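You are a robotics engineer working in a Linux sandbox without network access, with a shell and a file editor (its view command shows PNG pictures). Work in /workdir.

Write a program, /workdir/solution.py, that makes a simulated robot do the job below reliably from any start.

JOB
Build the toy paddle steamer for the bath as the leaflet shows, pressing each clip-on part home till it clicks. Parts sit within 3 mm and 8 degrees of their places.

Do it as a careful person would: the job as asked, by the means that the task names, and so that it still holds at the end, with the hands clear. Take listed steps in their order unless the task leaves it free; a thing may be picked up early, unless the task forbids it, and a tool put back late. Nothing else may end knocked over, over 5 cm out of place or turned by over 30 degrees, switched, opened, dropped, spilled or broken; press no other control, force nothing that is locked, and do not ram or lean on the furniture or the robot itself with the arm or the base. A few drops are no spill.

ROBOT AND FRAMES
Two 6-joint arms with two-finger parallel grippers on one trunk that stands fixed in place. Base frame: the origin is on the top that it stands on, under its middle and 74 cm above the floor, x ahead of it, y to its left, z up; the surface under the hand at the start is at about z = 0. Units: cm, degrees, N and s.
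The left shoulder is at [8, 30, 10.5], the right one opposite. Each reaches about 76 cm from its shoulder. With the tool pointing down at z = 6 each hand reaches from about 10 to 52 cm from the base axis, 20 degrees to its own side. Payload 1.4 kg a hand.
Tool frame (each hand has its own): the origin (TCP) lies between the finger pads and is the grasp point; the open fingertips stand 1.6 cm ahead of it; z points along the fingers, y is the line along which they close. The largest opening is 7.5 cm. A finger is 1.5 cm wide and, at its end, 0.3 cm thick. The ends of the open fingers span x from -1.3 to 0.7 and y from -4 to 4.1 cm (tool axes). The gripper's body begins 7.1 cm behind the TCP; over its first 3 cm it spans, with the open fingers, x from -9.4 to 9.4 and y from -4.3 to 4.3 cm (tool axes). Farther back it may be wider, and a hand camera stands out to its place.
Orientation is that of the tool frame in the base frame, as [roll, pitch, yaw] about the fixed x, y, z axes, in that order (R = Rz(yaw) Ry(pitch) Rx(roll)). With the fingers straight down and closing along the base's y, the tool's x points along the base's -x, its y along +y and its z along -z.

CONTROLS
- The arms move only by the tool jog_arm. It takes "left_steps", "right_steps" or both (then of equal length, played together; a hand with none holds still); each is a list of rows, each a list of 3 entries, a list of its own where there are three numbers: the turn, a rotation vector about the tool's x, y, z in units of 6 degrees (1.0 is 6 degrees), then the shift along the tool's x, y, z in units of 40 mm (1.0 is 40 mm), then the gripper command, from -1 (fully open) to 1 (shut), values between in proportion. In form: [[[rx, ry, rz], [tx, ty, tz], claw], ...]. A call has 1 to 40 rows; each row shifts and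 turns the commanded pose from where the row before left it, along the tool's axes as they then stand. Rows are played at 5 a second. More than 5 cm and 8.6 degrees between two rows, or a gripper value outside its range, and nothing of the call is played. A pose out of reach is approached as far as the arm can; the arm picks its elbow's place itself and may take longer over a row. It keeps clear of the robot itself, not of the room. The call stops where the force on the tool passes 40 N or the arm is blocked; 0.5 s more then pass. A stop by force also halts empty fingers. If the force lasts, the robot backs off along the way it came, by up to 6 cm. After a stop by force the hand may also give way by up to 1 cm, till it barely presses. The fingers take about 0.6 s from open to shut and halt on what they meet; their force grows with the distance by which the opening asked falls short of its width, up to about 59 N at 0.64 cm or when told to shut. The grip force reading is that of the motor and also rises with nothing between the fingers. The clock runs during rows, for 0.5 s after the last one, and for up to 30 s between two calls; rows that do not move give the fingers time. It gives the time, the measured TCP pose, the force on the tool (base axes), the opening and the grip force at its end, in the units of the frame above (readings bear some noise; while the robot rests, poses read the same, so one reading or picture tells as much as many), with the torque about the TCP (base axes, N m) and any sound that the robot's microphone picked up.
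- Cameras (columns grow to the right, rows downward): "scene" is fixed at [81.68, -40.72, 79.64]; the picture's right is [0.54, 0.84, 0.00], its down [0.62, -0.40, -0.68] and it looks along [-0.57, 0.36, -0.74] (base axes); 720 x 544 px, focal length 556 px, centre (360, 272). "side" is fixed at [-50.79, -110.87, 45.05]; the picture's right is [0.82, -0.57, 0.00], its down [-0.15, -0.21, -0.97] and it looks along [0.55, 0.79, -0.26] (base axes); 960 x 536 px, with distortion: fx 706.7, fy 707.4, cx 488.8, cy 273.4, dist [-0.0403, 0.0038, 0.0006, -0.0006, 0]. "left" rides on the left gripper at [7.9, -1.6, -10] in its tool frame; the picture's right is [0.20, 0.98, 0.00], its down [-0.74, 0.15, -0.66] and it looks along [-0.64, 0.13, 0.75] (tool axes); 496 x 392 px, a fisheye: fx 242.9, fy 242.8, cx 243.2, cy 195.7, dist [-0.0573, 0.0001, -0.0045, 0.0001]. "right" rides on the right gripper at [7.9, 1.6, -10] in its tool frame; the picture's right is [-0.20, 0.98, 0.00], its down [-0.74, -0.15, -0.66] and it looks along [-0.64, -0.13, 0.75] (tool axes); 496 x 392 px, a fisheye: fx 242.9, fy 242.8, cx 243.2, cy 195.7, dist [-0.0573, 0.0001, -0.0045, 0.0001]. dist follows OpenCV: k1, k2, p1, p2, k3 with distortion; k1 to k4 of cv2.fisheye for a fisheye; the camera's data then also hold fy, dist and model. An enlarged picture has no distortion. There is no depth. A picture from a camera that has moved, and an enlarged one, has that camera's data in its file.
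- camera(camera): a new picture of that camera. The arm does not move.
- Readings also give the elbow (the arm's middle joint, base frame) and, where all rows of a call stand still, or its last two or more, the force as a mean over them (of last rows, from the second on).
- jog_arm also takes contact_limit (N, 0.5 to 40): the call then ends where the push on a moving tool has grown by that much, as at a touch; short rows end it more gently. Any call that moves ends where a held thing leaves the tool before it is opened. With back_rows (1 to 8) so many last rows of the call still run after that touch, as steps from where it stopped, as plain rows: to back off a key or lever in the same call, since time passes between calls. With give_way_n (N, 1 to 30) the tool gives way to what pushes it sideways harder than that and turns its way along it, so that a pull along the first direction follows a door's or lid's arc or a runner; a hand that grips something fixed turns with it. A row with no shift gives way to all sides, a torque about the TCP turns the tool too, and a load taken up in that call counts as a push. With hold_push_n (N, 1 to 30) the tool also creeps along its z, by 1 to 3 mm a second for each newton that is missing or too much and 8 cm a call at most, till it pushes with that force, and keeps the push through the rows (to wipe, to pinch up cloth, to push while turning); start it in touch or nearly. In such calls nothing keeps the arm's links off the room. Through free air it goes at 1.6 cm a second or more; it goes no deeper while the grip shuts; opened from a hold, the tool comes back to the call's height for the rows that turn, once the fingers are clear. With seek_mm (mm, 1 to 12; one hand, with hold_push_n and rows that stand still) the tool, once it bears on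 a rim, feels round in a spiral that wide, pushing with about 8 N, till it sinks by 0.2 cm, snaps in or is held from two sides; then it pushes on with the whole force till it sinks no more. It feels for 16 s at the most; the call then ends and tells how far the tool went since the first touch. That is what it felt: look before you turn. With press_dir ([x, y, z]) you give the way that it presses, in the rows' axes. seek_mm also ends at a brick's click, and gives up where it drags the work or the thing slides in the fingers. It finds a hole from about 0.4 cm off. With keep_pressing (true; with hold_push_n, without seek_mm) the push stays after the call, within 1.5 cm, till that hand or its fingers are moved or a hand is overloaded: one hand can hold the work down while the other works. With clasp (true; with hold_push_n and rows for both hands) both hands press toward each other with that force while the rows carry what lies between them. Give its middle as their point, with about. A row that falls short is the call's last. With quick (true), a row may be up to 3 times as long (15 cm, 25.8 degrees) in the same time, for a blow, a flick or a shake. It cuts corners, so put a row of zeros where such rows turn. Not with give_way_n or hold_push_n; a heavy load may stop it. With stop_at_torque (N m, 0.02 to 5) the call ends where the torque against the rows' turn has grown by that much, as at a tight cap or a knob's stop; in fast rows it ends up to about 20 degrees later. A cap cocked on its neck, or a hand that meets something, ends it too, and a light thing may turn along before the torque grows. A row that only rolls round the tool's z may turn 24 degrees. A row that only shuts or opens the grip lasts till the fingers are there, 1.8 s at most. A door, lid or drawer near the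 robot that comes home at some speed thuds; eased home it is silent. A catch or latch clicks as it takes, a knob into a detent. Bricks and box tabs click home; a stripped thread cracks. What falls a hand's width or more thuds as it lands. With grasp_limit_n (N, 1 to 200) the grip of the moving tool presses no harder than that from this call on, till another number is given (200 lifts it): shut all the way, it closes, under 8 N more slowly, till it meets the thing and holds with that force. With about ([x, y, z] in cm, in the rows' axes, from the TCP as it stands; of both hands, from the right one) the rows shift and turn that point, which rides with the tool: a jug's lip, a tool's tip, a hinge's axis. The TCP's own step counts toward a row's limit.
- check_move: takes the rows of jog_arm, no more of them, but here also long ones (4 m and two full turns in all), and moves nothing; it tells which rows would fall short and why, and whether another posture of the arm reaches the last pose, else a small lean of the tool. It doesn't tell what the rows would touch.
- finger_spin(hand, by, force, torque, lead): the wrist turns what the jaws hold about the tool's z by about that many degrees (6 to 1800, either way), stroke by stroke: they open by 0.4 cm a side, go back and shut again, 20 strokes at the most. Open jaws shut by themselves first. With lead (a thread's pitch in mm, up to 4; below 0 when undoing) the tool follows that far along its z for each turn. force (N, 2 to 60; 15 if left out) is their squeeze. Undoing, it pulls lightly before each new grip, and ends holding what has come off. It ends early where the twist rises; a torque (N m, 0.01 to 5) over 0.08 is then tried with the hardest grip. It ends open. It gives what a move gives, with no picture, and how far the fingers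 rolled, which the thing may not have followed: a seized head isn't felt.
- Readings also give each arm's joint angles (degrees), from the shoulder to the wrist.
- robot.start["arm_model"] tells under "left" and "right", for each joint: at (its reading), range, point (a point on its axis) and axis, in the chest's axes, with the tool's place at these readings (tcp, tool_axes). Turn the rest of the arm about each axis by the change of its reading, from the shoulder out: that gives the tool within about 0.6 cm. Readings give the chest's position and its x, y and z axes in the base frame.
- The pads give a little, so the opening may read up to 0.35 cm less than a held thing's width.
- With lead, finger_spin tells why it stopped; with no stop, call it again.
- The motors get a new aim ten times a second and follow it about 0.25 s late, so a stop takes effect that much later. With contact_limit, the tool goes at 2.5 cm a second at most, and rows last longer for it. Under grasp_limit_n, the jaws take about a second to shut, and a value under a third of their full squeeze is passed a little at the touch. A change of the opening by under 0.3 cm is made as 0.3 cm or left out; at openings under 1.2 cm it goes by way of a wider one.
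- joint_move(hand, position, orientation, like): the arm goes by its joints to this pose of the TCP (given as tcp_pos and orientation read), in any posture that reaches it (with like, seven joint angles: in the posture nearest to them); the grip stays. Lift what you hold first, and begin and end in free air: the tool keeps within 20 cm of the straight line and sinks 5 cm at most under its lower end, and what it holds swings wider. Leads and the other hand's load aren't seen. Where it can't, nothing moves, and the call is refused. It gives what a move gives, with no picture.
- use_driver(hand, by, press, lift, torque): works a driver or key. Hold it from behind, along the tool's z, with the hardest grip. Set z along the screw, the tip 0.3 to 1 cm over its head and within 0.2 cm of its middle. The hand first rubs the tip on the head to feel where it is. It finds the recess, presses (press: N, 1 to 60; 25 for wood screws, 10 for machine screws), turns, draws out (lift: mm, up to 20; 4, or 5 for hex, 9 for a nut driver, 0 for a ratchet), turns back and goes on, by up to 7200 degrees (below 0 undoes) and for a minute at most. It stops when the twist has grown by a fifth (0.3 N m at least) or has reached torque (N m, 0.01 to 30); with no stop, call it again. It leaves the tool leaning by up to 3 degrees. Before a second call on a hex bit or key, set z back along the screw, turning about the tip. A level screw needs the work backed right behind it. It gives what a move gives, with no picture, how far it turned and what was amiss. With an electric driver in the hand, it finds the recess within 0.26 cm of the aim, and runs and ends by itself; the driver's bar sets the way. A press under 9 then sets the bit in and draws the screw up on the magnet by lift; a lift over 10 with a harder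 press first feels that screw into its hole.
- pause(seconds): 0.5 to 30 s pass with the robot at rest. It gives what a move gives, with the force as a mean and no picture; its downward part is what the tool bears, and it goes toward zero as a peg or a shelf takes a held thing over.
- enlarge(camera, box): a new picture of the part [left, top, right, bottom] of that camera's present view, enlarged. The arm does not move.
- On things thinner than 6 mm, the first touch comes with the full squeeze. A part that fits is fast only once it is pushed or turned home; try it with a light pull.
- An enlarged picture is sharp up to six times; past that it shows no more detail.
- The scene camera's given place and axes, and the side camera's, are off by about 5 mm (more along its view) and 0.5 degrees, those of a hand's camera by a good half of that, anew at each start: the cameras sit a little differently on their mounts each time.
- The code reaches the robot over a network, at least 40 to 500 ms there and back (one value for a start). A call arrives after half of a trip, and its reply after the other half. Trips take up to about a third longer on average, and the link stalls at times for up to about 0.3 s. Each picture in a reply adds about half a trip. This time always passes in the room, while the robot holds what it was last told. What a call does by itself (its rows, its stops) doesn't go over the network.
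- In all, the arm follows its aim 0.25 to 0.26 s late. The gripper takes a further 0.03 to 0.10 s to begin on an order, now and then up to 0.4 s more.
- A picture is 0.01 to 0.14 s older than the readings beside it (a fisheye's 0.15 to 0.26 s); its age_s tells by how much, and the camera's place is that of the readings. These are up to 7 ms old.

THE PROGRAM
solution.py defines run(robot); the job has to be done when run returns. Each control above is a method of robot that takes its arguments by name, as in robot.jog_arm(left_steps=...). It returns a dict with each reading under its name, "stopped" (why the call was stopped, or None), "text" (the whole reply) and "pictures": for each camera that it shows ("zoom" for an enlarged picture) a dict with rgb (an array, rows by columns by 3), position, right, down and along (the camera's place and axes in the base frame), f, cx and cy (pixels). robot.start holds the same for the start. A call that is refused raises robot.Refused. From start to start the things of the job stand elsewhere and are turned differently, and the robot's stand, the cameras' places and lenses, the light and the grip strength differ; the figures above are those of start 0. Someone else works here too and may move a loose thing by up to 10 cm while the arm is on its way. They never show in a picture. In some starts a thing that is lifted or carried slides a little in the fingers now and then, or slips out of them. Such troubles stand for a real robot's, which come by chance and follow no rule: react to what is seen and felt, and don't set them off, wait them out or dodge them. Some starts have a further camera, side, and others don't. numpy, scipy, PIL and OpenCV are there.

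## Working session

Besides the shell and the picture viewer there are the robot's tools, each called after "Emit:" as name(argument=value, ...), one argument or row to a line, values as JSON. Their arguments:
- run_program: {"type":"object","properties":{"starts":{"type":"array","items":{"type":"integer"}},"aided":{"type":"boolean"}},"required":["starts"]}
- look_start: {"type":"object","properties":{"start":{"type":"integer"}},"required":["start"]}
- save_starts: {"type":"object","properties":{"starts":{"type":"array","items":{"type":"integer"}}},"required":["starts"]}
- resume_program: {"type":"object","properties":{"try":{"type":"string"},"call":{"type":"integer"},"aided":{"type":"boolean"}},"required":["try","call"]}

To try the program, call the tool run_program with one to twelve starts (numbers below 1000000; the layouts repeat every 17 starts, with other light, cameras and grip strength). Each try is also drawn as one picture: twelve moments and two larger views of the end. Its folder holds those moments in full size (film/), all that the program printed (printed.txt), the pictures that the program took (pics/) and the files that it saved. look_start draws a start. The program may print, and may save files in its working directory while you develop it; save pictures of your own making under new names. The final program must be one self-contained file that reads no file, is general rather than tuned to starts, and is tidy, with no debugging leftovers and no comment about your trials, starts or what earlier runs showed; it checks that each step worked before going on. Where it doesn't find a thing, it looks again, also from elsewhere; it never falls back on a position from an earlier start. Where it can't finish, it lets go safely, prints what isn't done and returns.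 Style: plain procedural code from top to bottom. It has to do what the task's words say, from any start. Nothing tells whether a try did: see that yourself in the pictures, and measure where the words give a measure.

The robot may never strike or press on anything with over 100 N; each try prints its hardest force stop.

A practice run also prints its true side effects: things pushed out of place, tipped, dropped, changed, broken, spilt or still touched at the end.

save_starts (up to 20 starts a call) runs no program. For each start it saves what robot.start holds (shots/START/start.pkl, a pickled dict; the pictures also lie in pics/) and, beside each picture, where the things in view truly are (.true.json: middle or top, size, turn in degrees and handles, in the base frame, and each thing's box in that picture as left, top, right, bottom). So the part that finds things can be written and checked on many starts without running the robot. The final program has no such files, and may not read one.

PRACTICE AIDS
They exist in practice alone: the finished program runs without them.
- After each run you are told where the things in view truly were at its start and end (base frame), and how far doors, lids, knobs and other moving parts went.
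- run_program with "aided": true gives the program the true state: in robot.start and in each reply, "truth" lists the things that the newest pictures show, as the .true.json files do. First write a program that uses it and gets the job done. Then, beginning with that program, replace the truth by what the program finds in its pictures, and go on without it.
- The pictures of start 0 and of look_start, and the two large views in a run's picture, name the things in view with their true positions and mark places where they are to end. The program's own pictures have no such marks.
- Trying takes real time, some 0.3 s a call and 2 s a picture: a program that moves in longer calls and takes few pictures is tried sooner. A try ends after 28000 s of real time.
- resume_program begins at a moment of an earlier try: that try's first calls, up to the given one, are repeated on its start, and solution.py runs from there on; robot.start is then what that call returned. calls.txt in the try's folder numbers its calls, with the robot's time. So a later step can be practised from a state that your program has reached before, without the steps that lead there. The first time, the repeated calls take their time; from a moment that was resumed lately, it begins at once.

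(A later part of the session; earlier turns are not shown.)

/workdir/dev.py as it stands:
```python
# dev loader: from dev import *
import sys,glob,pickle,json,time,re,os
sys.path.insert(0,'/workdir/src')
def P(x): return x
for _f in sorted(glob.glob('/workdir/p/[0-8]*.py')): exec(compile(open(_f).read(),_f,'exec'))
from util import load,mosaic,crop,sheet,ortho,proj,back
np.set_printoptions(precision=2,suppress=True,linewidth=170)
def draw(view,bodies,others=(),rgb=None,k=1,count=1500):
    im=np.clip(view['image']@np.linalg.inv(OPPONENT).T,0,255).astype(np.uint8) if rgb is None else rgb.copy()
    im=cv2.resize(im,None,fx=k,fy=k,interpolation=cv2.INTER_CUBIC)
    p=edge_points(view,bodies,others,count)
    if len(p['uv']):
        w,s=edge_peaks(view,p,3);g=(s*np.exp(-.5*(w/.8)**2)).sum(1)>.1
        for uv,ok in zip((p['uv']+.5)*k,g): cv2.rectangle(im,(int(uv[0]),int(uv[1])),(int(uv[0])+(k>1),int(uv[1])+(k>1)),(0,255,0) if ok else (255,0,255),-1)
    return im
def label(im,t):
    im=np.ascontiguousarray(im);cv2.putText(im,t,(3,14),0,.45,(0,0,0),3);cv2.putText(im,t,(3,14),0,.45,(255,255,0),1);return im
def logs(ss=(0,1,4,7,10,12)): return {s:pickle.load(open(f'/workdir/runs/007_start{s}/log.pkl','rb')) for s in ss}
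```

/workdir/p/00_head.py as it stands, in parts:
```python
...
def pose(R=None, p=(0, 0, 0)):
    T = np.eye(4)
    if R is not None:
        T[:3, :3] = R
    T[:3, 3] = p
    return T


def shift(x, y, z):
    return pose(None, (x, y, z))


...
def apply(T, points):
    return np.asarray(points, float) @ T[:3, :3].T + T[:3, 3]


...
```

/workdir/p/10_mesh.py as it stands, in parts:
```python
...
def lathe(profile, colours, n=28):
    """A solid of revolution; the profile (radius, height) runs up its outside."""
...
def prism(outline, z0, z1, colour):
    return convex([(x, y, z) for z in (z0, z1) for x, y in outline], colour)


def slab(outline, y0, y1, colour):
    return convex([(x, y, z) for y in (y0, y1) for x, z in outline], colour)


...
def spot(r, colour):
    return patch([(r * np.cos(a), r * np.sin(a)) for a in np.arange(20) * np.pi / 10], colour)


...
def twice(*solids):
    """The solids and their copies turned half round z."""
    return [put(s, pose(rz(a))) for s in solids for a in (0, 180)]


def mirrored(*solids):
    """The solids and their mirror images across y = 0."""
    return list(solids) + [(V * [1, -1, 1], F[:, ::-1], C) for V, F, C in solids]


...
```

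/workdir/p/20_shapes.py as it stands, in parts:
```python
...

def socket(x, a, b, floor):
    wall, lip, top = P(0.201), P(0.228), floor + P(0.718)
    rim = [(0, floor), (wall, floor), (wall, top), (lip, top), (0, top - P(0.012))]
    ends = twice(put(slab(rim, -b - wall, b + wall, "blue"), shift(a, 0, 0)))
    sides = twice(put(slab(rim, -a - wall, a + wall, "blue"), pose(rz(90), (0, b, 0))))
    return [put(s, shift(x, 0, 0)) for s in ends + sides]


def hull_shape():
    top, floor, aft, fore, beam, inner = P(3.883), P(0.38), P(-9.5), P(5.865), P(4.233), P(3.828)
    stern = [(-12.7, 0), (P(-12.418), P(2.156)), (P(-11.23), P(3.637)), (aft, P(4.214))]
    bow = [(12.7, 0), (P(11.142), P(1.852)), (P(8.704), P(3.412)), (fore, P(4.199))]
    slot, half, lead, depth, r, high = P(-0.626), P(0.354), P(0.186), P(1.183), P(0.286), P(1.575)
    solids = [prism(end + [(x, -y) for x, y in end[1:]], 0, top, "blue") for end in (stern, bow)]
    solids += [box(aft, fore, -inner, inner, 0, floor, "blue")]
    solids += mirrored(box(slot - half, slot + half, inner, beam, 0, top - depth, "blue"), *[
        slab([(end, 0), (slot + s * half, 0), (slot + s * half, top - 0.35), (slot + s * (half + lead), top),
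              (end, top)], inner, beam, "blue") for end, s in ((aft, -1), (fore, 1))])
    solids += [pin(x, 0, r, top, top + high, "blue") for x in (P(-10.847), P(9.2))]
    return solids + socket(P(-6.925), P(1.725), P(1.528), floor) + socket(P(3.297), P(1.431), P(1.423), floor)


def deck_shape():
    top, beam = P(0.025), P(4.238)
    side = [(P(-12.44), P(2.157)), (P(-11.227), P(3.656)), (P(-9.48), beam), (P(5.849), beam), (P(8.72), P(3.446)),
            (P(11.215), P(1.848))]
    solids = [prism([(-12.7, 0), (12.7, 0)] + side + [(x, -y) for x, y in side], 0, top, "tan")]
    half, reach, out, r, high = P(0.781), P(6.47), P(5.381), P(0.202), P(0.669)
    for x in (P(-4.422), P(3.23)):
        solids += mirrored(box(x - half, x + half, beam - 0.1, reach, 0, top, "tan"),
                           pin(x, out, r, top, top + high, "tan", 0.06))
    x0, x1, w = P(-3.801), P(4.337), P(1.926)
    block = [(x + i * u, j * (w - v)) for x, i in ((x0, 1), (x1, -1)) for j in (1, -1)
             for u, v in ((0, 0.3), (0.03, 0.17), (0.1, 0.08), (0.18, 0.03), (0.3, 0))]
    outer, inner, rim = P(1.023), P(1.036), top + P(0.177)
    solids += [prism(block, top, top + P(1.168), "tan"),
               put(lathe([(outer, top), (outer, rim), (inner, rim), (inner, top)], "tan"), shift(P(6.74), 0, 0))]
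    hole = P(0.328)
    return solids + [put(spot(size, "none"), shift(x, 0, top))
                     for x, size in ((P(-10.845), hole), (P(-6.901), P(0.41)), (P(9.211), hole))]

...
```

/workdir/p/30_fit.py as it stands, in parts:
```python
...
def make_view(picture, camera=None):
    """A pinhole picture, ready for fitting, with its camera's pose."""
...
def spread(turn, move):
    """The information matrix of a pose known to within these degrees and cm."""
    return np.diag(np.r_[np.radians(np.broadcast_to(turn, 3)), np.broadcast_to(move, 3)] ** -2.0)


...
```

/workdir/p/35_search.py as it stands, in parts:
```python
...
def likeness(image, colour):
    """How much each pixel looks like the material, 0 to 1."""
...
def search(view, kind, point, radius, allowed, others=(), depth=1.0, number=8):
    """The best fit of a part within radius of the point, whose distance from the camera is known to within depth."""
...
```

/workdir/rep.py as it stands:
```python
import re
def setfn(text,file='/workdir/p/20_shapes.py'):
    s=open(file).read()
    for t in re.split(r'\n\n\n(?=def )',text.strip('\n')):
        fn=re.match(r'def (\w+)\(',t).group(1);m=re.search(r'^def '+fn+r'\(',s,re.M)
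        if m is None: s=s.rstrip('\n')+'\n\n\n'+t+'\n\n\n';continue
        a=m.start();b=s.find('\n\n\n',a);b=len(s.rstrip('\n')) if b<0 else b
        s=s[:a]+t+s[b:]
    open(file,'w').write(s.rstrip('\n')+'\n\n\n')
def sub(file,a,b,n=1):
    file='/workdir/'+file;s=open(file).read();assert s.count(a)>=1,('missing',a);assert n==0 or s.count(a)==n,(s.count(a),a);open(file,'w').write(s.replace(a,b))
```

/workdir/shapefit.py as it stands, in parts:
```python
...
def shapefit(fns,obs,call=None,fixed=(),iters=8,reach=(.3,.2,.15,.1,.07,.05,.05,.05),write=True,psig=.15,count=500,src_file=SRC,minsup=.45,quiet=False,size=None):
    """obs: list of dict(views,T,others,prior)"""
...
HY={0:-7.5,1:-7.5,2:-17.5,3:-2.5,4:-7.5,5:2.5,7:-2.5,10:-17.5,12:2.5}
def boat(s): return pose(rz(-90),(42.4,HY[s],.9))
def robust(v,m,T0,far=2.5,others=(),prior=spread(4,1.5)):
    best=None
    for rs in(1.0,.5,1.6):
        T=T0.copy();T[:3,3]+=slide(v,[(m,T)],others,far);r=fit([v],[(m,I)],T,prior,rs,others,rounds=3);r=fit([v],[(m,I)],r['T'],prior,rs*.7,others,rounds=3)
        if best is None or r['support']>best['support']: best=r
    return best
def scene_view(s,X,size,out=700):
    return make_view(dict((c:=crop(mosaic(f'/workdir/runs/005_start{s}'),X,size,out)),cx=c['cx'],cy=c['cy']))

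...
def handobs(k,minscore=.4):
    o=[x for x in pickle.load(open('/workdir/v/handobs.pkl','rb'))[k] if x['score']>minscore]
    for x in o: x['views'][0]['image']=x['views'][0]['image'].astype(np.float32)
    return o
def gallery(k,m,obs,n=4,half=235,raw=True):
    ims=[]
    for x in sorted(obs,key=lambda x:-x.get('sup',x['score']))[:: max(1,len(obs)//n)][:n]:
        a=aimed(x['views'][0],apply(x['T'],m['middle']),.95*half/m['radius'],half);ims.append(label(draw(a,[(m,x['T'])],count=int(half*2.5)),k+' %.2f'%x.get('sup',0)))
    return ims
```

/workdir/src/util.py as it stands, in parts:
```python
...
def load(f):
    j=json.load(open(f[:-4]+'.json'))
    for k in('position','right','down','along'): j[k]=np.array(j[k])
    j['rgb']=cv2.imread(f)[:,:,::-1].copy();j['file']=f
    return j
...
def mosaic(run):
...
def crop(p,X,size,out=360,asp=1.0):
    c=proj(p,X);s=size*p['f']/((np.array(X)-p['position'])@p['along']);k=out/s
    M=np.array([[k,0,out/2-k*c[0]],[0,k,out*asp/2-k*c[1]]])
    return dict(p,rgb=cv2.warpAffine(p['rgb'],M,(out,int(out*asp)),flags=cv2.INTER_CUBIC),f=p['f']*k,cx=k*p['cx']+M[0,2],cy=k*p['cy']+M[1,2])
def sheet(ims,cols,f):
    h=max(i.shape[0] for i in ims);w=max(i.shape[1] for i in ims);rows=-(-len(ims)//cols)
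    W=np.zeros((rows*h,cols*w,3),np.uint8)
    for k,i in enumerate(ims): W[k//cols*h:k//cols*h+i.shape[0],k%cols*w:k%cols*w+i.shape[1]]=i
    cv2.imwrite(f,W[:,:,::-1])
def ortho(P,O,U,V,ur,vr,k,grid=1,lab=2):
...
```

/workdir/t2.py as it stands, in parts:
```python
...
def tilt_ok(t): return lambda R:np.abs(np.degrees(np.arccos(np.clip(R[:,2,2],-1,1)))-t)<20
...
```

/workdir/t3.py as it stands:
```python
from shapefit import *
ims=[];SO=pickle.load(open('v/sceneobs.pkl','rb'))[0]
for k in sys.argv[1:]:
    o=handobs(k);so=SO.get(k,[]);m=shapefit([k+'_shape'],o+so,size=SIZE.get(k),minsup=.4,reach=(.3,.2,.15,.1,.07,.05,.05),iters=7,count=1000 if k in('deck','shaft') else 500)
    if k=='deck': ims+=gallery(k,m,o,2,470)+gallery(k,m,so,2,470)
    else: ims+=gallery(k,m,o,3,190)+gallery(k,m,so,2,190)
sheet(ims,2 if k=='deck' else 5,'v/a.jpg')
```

View /workdir/v/a.jpg

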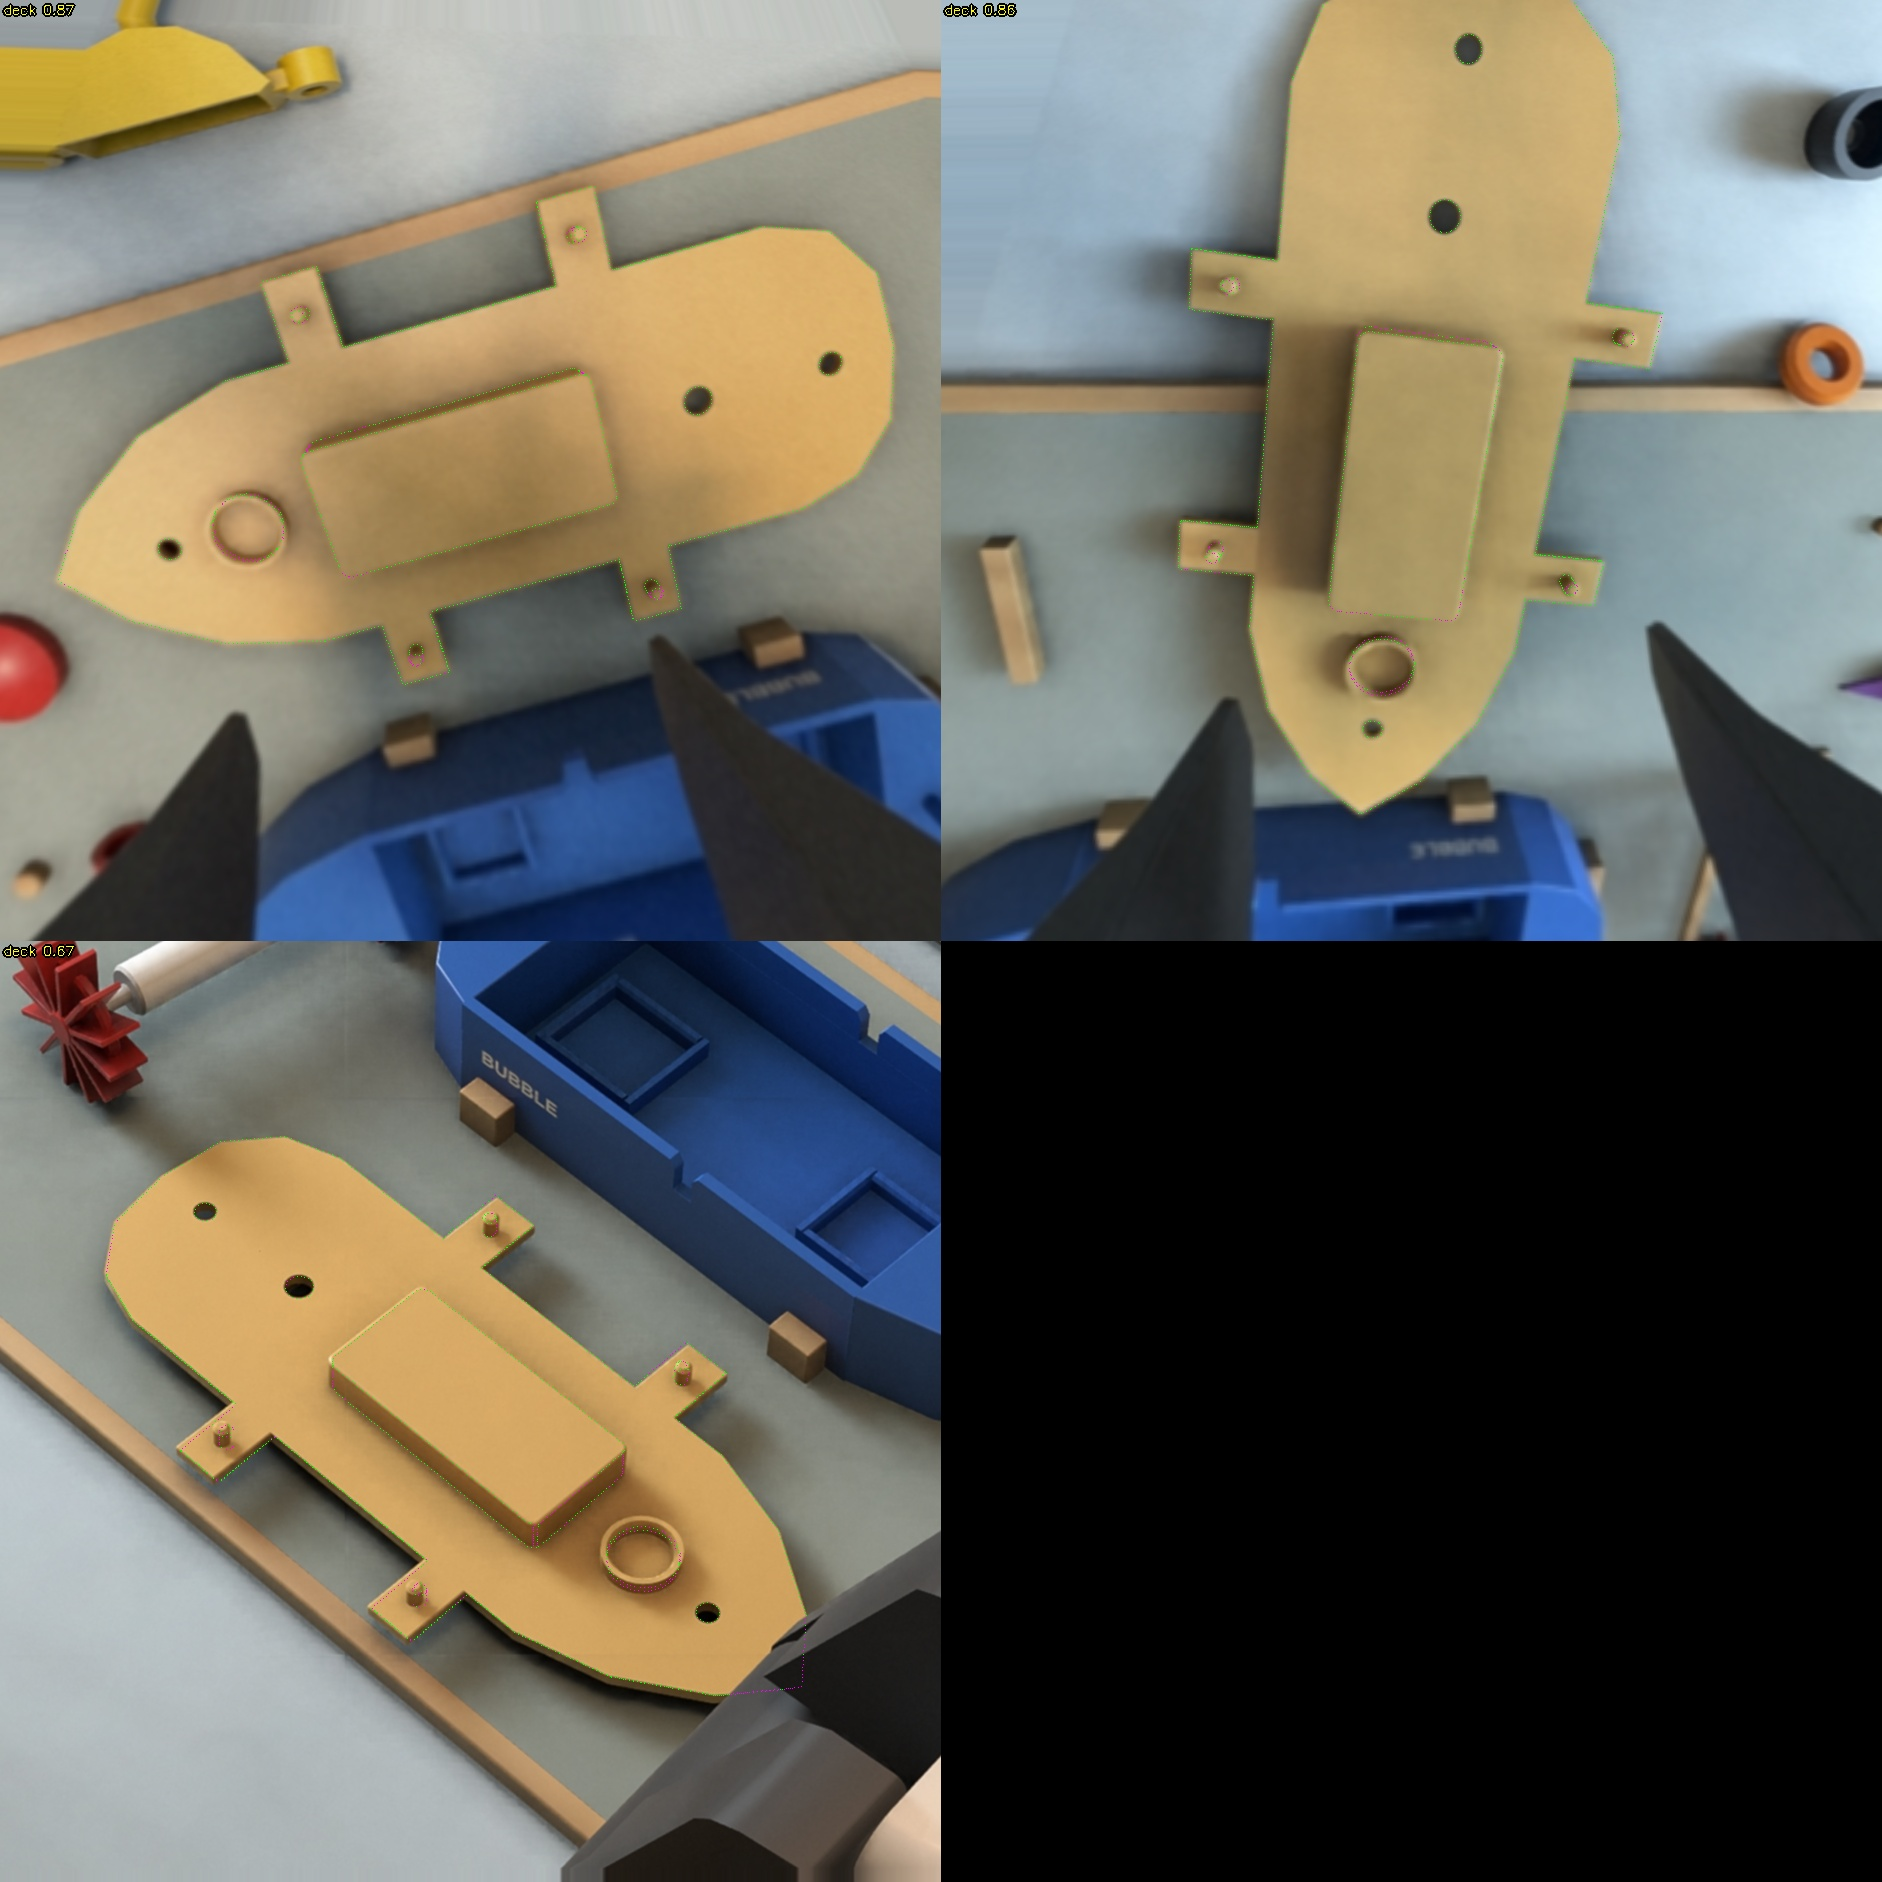

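```bash
cd /workdir; python - <<'E'
from rep import *
k=1.022;X=lambda x:round(x*k+.09,3);Y=lambda y:round(y*k,3)
setfn(f'''
def socket(x, a, b, floor):
    wall, lip, top = P(0.205), P(0.233), floor + P(0.734)
    rim = [(0, floor), (wall, floor), (wall, top), (lip, top), (0, top - P(0.012))]
    ends = twice(put(slab(rim, -b - wall, b + wall, "blue"), shift(a, 0, 0)))
    sides = twice(put(slab(rim, -a - wall, a + wall, "blue"), pose(rz(90), (0, b, 0))))
    return [put(s, shift(x, 0, 0)) for s in ends + sides]


def hull_shape():
    top, floor, aft, fore, beam, inner = P({Y(3.883)}), P(0.39), P({X(-9.5)}), P({X(5.865)}), P({Y(4.233)}), P({Y(3.828)})
    stern = [(P({X(-12.7)}), 0), (P({X(-12.418)}), P({Y(2.156)})), (P({X(-11.23)}), P({Y(3.637)})), (aft, P({Y(4.214)}))]
    bow = [(P({X(12.7)}), 0), (P({X(11.142)}), P({Y(1.852)})), (P({X(8.704)}), P({Y(3.412)})), (fore, P({Y(4.199)}))]
    slot, half, lead, depth, r, high = P({X(-.626)}), P(0.362), P(0.19), P(1.21), P(0.292), P(1.61)
    solids = [prism(end + [(x, -y) for x, y in end[1:]], 0, top, "blue") for end in (stern, bow)]
    solids += [box(aft, fore, -inner, inner, 0, floor, "blue")]
    solids += mirrored(box(slot - half, slot + half, inner, beam, 0, top - depth, "blue"), *[
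        slab([(end, 0), (slot + s * half, 0), (slot + s * half, top - 0.35), (slot + s * (half + lead), top),
              (end, top)], inner, beam, "blue") for end, s in ((aft, -1), (fore, 1))])
    solids += [pin(x, 0, r, top, top + high, "blue") for x in (-11.0, 9.5)]
    return solids + socket(P({X(-6.925)}), P(1.763), P(1.562), floor) + socket(P({X(3.297)}), P(1.462), P(1.454), floor)


def deck_shape():
    top, beam = 0.4, P({Y(4.238)})
    side = [(P({X(-12.44)}), P({Y(2.157)})), (P({X(-11.227)}), P({Y(3.656)})), (P({X(-9.48)}), beam), (P({X(5.849)}), beam), (P({X(8.72)}), P({Y(3.446)})),
            (P({X(11.215)}), P({Y(1.848)}))]
    solids = [prism([(P({X(-12.7)}), 0), (P({X(12.7)}), 0)] + side + [(x, -y) for x, y in side], 0, top, "tan")]
    half, reach, out, r, high = P(0.8), P(6.6), P(5.5), P(0.22), P(0.7)
    for x in (P(-4.43), P(3.39)):
        solids += mirrored(box(x - half, x + half, beam - 0.1, reach, top - P(0.4), top, "tan"),
                           pin(x, out, r, top, top + high, "tan", 0.06))
    x0, x1, w = P(-3.8), P(4.52), P(1.97)
    block = [(x + i * u, j * (w - v)) for x, i in ((x0, 1), (x1, -1)) for j in (1, -1)
             for u, v in ((0, 0.3), (0.03, 0.17), (0.1, 0.08), (0.18, 0.03), (0.3, 0))]
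    outer, inner, rim = P(1.14), P(0.94), top + P(0.5)
    solids += [prism(block, top, top + P(1.2), "tan"),
               put(lathe([(outer, top), (outer, rim), (inner, rim), (inner, top)], "tan"), shift(P(6.98), 0, 0))]
    hole = P(0.335)
    return solids + [put(spot(size, "none"), shift(x, 0, top))
                     for x, size in ((-11.0, hole), (P(-6.97), P(0.42)), (9.5, hole))]
''')
E
cat > t5.py <<'E'
from shapefit import *
cams=pickle.load(open('v/sceneobs.pkl','rb'))[1];from t2 import NAME
o=handobs('deck');m=SHAPES['deck'];so=[]
for x in o:
    c=x['views'][0]['T'][:3,3];x['T'][:3,3]=c+1.022*(x['T'][:3,3]-c);x['T']=x['T']@shift(-.09,0,0);x['T']=fit(x['views'],[(m,I)],x['T'],spread(5,1),.3)['T']
for s in cams:
    t=[t for t in json.load(open(f'runs/005_start{s}/truth.json')) if t['name']=='boat deck'][0];v=scene_view(s,t['centre'],28,1100);v['T']=cams[s]
    T=pose(rz(t['yaw']),np.array(t['centre'])-[0,0,.8]);r=robust(v,m,T,1.);print(s,t,r['support'],r['T'][:3,3]);so+=[dict(views=[v],T=r['T'].copy(),score=1) for k in range(3)]
m=shapefit(['deck_shape'],o+so,reach=(.08,.06,.05),iters=6,count=1200,minsup=.55)
L=logs();hull=SHAPES['hull'];obs=[]
for s in L:
    for e in [e for e in L[s] if e['tag']=='hull'][::3]:
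        v=make_view(e['pic']);r=robust(v,hull,boat(s));obs.append(dict(views=[v],T=r['T']))
for s in(2,3,4,7):
    v=scene_view(s,(42.4,HY[s],3),28,1100);v['T']=cams[s];r=robust(v,hull,boat(s));obs+=[dict(views=[v],T=r['T'].copy()) for k in range(4)];print(r['T'][:3,3],r['support'])
shapefit(['socket','hull_shape'],obs,minsup=.7,reach=(.08,.06,.05),iters=4)
sheet(gallery('deck',m,so[::3],2,470),2,'v/a.jpg')
E
python t5.py
```

```text
2 {'name': 'boat deck', 'centre': [28.6, -17.5, 2.5], 'size': [25.4, 13.2, 1.6], 'yaw': -90.0, 'tilt': 0, 'foot_top_z': [1.7, 3.3]} 0.7278192753274308 [ 28.27 -17.45   1.41]
3 {'name': 'boat deck', 'centre': [28.6, -2.5, 2.5], 'size': [25.4, 13.2, 1.6], 'yaw': -90.0, 'tilt': 0, 'foot_top_z': [1.7, 3.3]} 0.7499792989200744 [28.98 -2.2   1.14]
4 {'name': 'boat deck', 'centre': [28.6, -7.5, 2.5], 'size': [25.4, 13.2, 1.6], 'yaw': -90.0, 'tilt': 0, 'foot_top_z': [1.7, 3.3]} 0.46558878614915805 [28.71 -7.45  1.57]
7 {'name': 'boat deck', 'centre': [28.6, -2.5, 2.5], 'size': [25.4, 13.2, 1.6], 'yaw': -90.0, 'tilt': 0, 'foot_top_z': [1.7, 3.3]} 0.5218776575161177 [28.84 -2.95  1.18]
deck_shape n 21 / 24 support [0.51 0.81 0.85]
  [0]4.331>4.325 [1]-12.624>-12.608 [2]2.204>2.215 [3]-11.384>-11.396 [4]3.736>3.723 [5]-9.599>-9.587 [6]6.068>6.087 [7]9.002>8.999 [8]3.522>3.521 [9]11.552>11.510 [10]1.889>1.916 [11]-12.889>-12.916 [12]13.069>13.125 [13]0.8>0.788 [14]6.6>6.608 [15]5.5>5.524 [16]0.22>0.243 [17]0.7>0.693 [18]-4.43>-4.468 [19]3.39>3.367 [20]0.4>0.360 [21]-3.8>-3.851 [22]4.52>4.543 [23]1.97>1.971 [24]1.14>1.173 [25]0.94>1.010 [26]0.5>0.510 [27]1.2>1.139 [28]6.98>6.937 [29]0.335>0.343 [30]-6.97>-6.981 [31]0.42>0.434
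[ 42.13 -17.48   0.65] 0.8089426751309797
[42.76 -2.28  0.44] 0.7977509739769284
[42.9 -7.2  0.5] 0.43750129153073414
[42.66 -2.87  0.55] 0.7646043622298261
hull_shape n 80 / 104 support [0.35 0.8  0.84]
  [0]0.205>0.208 [1]0.233>0.236 [2]0.734>0.732 [3]0.012>-0.000 [4]3.968>3.972 [5]0.39>0.396 [6]-9.619>-9.622 [7]6.084>6.090 [8]4.326>4.330 [9]3.912>3.916 [10]-12.889>-12.887 [11]-12.601>-12.613 [12]2.203>2.197 [13]-11.387>-11.394 [14]3.717>3.723 [15]4.307>4.304 [16]13.069>13.083 [17]11.477>11.490 [18]1.893>1.893 [19]8.985>8.989 [20]3.487>3.494 [21]4.291>4.300 [22]-0.55>-0.551 [23]0.362>0.364 [24]0.19>0.188 [25]1.21>1.211 [26]0.292>0.292 [27]1.61>1.597 [28]-6.987>-6.991 [29]1.763>1.766 [30]1.562>1.560 [31]3.46>3.463 [32]1.462>1.456 [33]1.454>1.453
```

View /workdir/v/a.jpg

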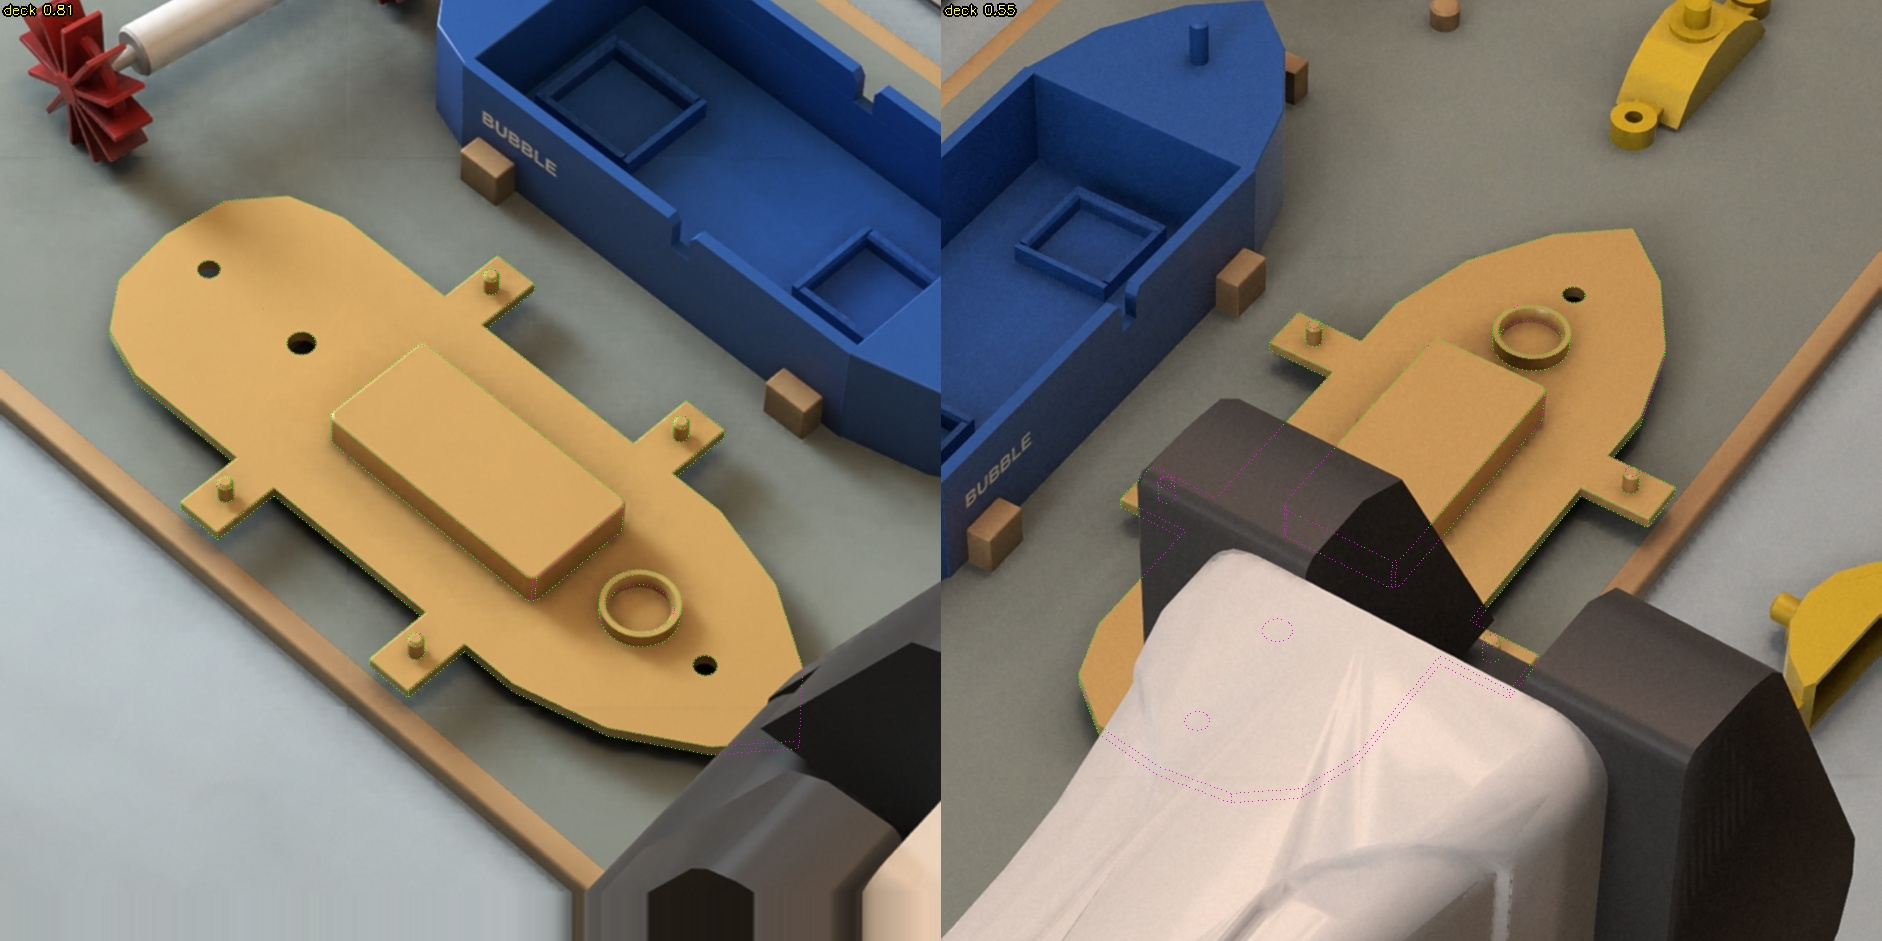

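```bash
cd /workdir; python - <<'E'
from rep import *
sub('p/20_shapes.py','''    wall, lip, top = P(0.208), P(0.236), floor + P(0.732)
    rim = [(0, floor), (wall, floor), (wall, top), (lip, top), (0, top - P(-0))]
''','''    wall, top = P(0.225), floor + P(0.732)
    rim = [(0, floor), (wall, floor), (wall, top), (0, top)]
''')
E
sed -i 's/reach=(.3,.2,.15,.1,.07,.05,.05),iters=7/reach=(.15,.12,.1,.07,.05,.05,.05),iters=7/' t3.py; python t3.py flag wheelhouse funnel ring roof
```

```text
flag_shape n 3 / 4 support [0.34 0.52 0.74]
  [0]0.75>0.729 [1]2.2>2.094? [2]0.46>0.727 [3]1.28>1.186? [4]0.12>-0.038? [5]0.2>0.146? [6]0.55>0.506 [7]2>2.000? [8]-3.25>-3.295? [9]1.28>1.173?
wheelhouse_shape n 16 / 16 support [0.69 0.8  0.85]
  [0]1.3>1.287 [1]1.7>1.685 [2]2.4>2.375 [3]1.6>1.587 [4]0.8>0.814 [5]0.4>0.393 [6]3>2.986 [7]1.7>1.596 [8]2.5>2.401
funnel_shape n 31 / 31 support [0.78 0.85 0.86]
  [0]1>0.996 [1]1.05>1.044 [2]0.6>0.635 [3]3.7>3.602 [4]4.6>4.609
ring_shape n 23 / 23 support [0.76 0.81 0.82]
  [0]1.3>1.297 [1]0.52>0.519 [2]0.8>0.783 [3]0.25>0.180 [4]0.25>0.196 [5]0.1>0.155
roof_shape n 16 / 16 support [0.63 0.73 0.75]
  [0]1.8>1.785 [1]0.8>0.800? [2]0.4>0.101? [3]1>0.885? [4]1.5>1.500 [5]1.32>1.461?
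```

View /workdir/v/a.jpg

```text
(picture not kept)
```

```bash
cd /workdir; python - <<'E'
from rep import *
setfn('''
def flag_shape():
    r, top, hole, seam, edge = P(0.75), P(2.2), 0.46, P(1.28), P(0.12)
    return [lathe([(0, 1.2), (0.4, 1.2), (0.4, 0.08), (hole, 0), (r, 0), (r, seam - 0.03), (r, seam + 0.03),
                   (r, top - edge), (r - P(0.1), top), (0, top)], ["purple"] * 5 + ["none"] + ["purple"] * 3),
            slab([(0.1 - r, P(0.55)), (0.1 - r, P(2.0)), (P(-3.25), P(1.28))], -0.04, 0.04, "purple")]


def roof_shape():
    r, eave = P(1.8), P(0.8)
    return [lathe([(0, 0.7), (0.45, 0.7), (0.45, 0), (r, 0), (r, eave), (0.6 * r, eave + 0.39), (0.25 * r, 1.43),
                   (0, 1.5)], "red", 32)]


def funnel_shape():
    r, band, hole, low, top = 1.0, 1.045, 0.635, 3.6, 4.6
    return [lathe([(hole + 0.07, 0), (r, 0), (r, low), (band, low), (band, top), (hole, top), (hole, low), (hole, 0.07),
                   (hole + 0.07, 0)], ["red"] * 2 + ["black"] * 4 + ["red"] * 2)]
''')
E
python t2.py | tail -20; cat > t6.py <<'E'
from shapefit import *
from t2 import tilt_ok
SO,cams=pickle.load(open('v/sceneobs.pkl','rb'));SO['flag']=[];SO['lantern']=[]
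for s in cams:
    P_=mosaic(f'/workdir/runs/005_start{s}');C=cams[s];P_=dict(P_,position=C[:3,3],right=C[:3,0],down=C[:3,1],along=C[:3,2])
    o=ortho(P_,(0,0,1.6),(1,0,0),(0,1,0),(5,56),(HY[s]+5,HY[s]+50),10,grid=100,lab=100).astype(np.float32)@OPPONENT.T
    for k,m in(('flag',cv2.blur(likeness(o,'purple'),(15,15))),('lantern',cv2.blur(likeness(o,'black'),(17,17))*cv2.blur(likeness(o,'cream')*(1-likeness(o,'yellow')),(17,17)))):
        for it in range(5):
            i,j=np.unravel_index(m.argmax(),m.shape);X=np.array([5+j/10,HY[s]+50-i/10,1.6]);m[max(i-20,0):i+20,max(j-20,0):j+20]=0
            v=make_view(crop(P_,X,9,380));r=search(v,k,X,2,tilt_ok(90),depth=.3)
            if r['score']>.45: break
        else: continue
        c=apply(r['T'],[0,0,1]);z=.72+(.9 if 22<c[0]<52 and abs(c[1]-HY[s])<38 else 0);f=(z-C[2,3])/(c[2]-C[2,3]);r['T'][:3,3]+=(f-1)*(c-C[:3,3]);print(s,k,r['score'],c,f)
        SO[k].append(dict(views=[v],T=r['T'],mean=r['T'].copy(),prior=spread(10,.1),score=r['score'],s=s))
pickle.dump((SO,cams),open('v/sceneobs.pkl','wb'))
E
python t6.py; python t3.py flag lantern roof basket mast
```

```text
ring 18 t 0.07 [0.67 0.7  0.71 0.71 0.72 0.72 0.73 0.73 0.74 0.74 0.74 0.74 0.75 0.75 0.75 0.77 0.78 0.78]
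shaft 12 t 0.13 [0.35 0.36 0.45 0.47 0.47 0.47 0.47 0.5  0.52 0.54 0.56 0.56]
flag 8 t 0.18 [0.16 0.17 0.22 0.23 0.51 0.72 0.73 0.74]
knob 12 t 0.22 [0.47 0.47 0.56 0.64 0.71 0.75 0.76 0.77 0.78 0.79 0.81 0.82]
motor 12 t 0.10 [0.09 0.1  0.36 0.49 0.55 0.57 0.61 0.62 0.62 0.64 0.66 0.67]
lantern 12 t 0.09 [0.27 0.28 0.31 0.32 0.34 0.46 0.5  0.53 0.58 0.69 0.69 0.74]
ballast 12 t 0.11 [0.66 0.66 0.67 0.68 0.7  0.7  0.71 0.72 0.72 0.74 0.76 0.76]
barrel 12 t 0.06 [0.56 0.63 0.67 0.68 0.7  0.72 0.72 0.72 0.73 0.75 0.75 0.79]
wheelhouse 12 t 0.12 [0.5  0.53 0.59 0.6  0.6  0.6  0.62 0.63 0.66 0.72 0.74 0.82]
roof 12 t 0.06 [0.76 0.76 0.77 0.78 0.78 0.79 0.8  0.8  0.8  0.81 0.81 0.84]
mast 14 t 0.08 [0.19 0.25 0.26 0.27 0.3  0.32 0.33 0.35 0.43 0.53 0.58 0.6  0.7  0.72]
guard 24 t 0.13 [0.39 0.46 0.57 0.61 0.62 0.63 0.63 0.63 0.63 0.65 0.65 0.66 0.69 0.7  0.7  0.71 0.72 0.72 0.73 0.75 0.77 0.78 0.79 0.79]
funnel 24 t 0.10 [0.48 0.51 0.55 0.68 0.7  0.71 0.71 0.72 0.73 0.73 0.74 0.74 0.74 0.75 0.76 0.76 0.76 0.77 0.77 0.78 0.79 0.79 0.8  0.81]
cabin 12 t 0.11 [0.57 0.57 0.6  0.6  0.61 0.63 0.68 0.71 0.71 0.74 0.74 0.79]
deck 12 t 0.12 [0.45 0.67 0.69 0.7  0.73 0.76 0.78 0.79 0.8  0.81 0.82 0.82]
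basket 9 t 0.07 [0.51 0.57 0.59 0.6  0.6  0.61 0.63 0.63 0.66]
3 flag 0.5333451219846382 [40.13 24.31  0.59] 0.9910587426816521
3 lantern 0.47825995556954437 [36.17 36.83  2.35] 1.0144265783068482
4 flag 0.4608434395686274 [35.48 10.84  1.02] 0.9908722904325526
4 lantern 0.5490602094756771 [51.1  20.76  1.76] 1.0021258299364584
7 flag 0.49080365037271095 [35.   17.22  0.46] 0.9863450442555385
7 lantern 0.49099449809152956 [44.52 31.32  2.1 ] 1.0057538908031194
flag_shape n 7 / 7 support [0.66 0.8  0.84]
  [0]0.75>0.692 [1]2.2>2.004 [2]1.28>1.150 [3]0.12>0.099 [4]0.1>0.130 [5]0.55>0.499 [6]2>1.902 [7]-3.25>-2.980 [8]1.28>1.174
lantern_shape n 10 / 10 support [0.64 0.87 0.87]
  [0]0.608>0.680 [1]0.699>0.781 [2]0.754>0.888 [3]1.91>2.076 [4]2.925>3.196 [5]3.546>3.907 [6]0.141>0.182
roof_shape n 16 / 16 support [0.82 0.84 0.88]
  [0]1.8>1.789 [1]0.8>0.786
basket_shape n 12 / 12 support [0.8  0.82 0.85]
  [0]1.15>1.140 [1]1.05>1.044 [2]0.87>0.835 [3]0.5>0.488 [4]1.5>1.494 [5]0.42>0.407
mast_shape n 6 / 6 support [0.61 0.77 0.77]
  [0]0.75>0.731 [1]0.6>0.578 [2]0.35>0.333 [3]5.6>5.537 [4]9.2>9.181 [5]2>1.979 [6]2.4>2.543?
```

View /workdir/v/a.jpg

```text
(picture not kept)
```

```bash
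cd /workdir; cat > t6.py <<'E'
from shapefit import *
from t2 import tilt_ok
SO,cams=pickle.load(open('v/sceneobs.pkl','rb'));SO['mast']=[]
for s in cams:
    X=np.array([32,HY[s]-32.5,5.5]);v=scene_view(s,X,14,560);v['T']=cams[s];r=search(v,'mast',X,2,tilt_ok(0),depth=.3);print(s,r['score'],r['T'][:3,3]-[0,HY[s],0])
    if r['score']>.4: SO['mast'].append(dict(views=[v],T=r['T'],mean=r['T'].copy(),prior=spread(10,.5),score=r['score'],s=s))
pickle.dump((SO,cams),open('v/sceneobs.pkl','wb'))
E
python t6.py; python t3.py mast guard cabin shaft
```

```text
2 0.7575782776727414 [ 32.72 -32.88   1.23]
3 0.30286876960250253 [ 31.63 -33.54   1.06]
4 0.3816889567262704 [ 31.71 -33.29   1.58]
7 0.6602800417264889 [ 32.07 -32.21   1.6 ]
mast_shape n 8 / 8 support [0.66 0.75 0.78]
  [0]0.731>0.743 [1]0.578>0.590 [2]0.333>0.341 [3]5.537>5.499 [4]9.181>9.181 [5]1.979>1.980 [6]2.543>2.356
guard_shape n 27 / 28 support [0.72 0.79 0.83]
  [0]2.811>2.783 [1]1.161>1.150 [2]3.926>3.897 [3]0.753>0.748 [4]0.292>0.289 [5]0.785>0.780 [6]3.024>3.003 [7]0.176>0.174 [8]2.28>2.263 [9]1.162>1.155 [10]1.223>1.214 [11]1.819>1.806 [12]2.056>2.037 [13]0.901>0.894 [14]2.094>2.080 [15]0.443>0.440 [16]2.991>2.971 [17]0.573>0.567
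cabin_shape n 16 / 16 support [0.66 0.77 0.8 ]
  [0]4.657>4.655 [1]2.438>2.451 [2]2.852>2.970 [3]0.595>0.599 [4]1.088>1.026 [5]1.214>1.225 [6]1.707>1.702 [7]1.751>1.990 [8]0.347>0.428 [9]2.156>2.268 [10]3.876>3.936 [11]0.787>0.692 [12]-3.322>-3.302 [13]-0.337>-0.302
shaft_shape n 11 / 11 support [0.77 0.8  0.81]
  [0]0.75>0.850 [1]3.6>3.741 [2]0.3>0.296 [3]4.7>4.806 [4]6.2>6.180 [5]1.9>1.899 [6]0.2>0.207 [7]0.08>0.096 [8]2.6>2.587 [9]0.4>0.400?
```

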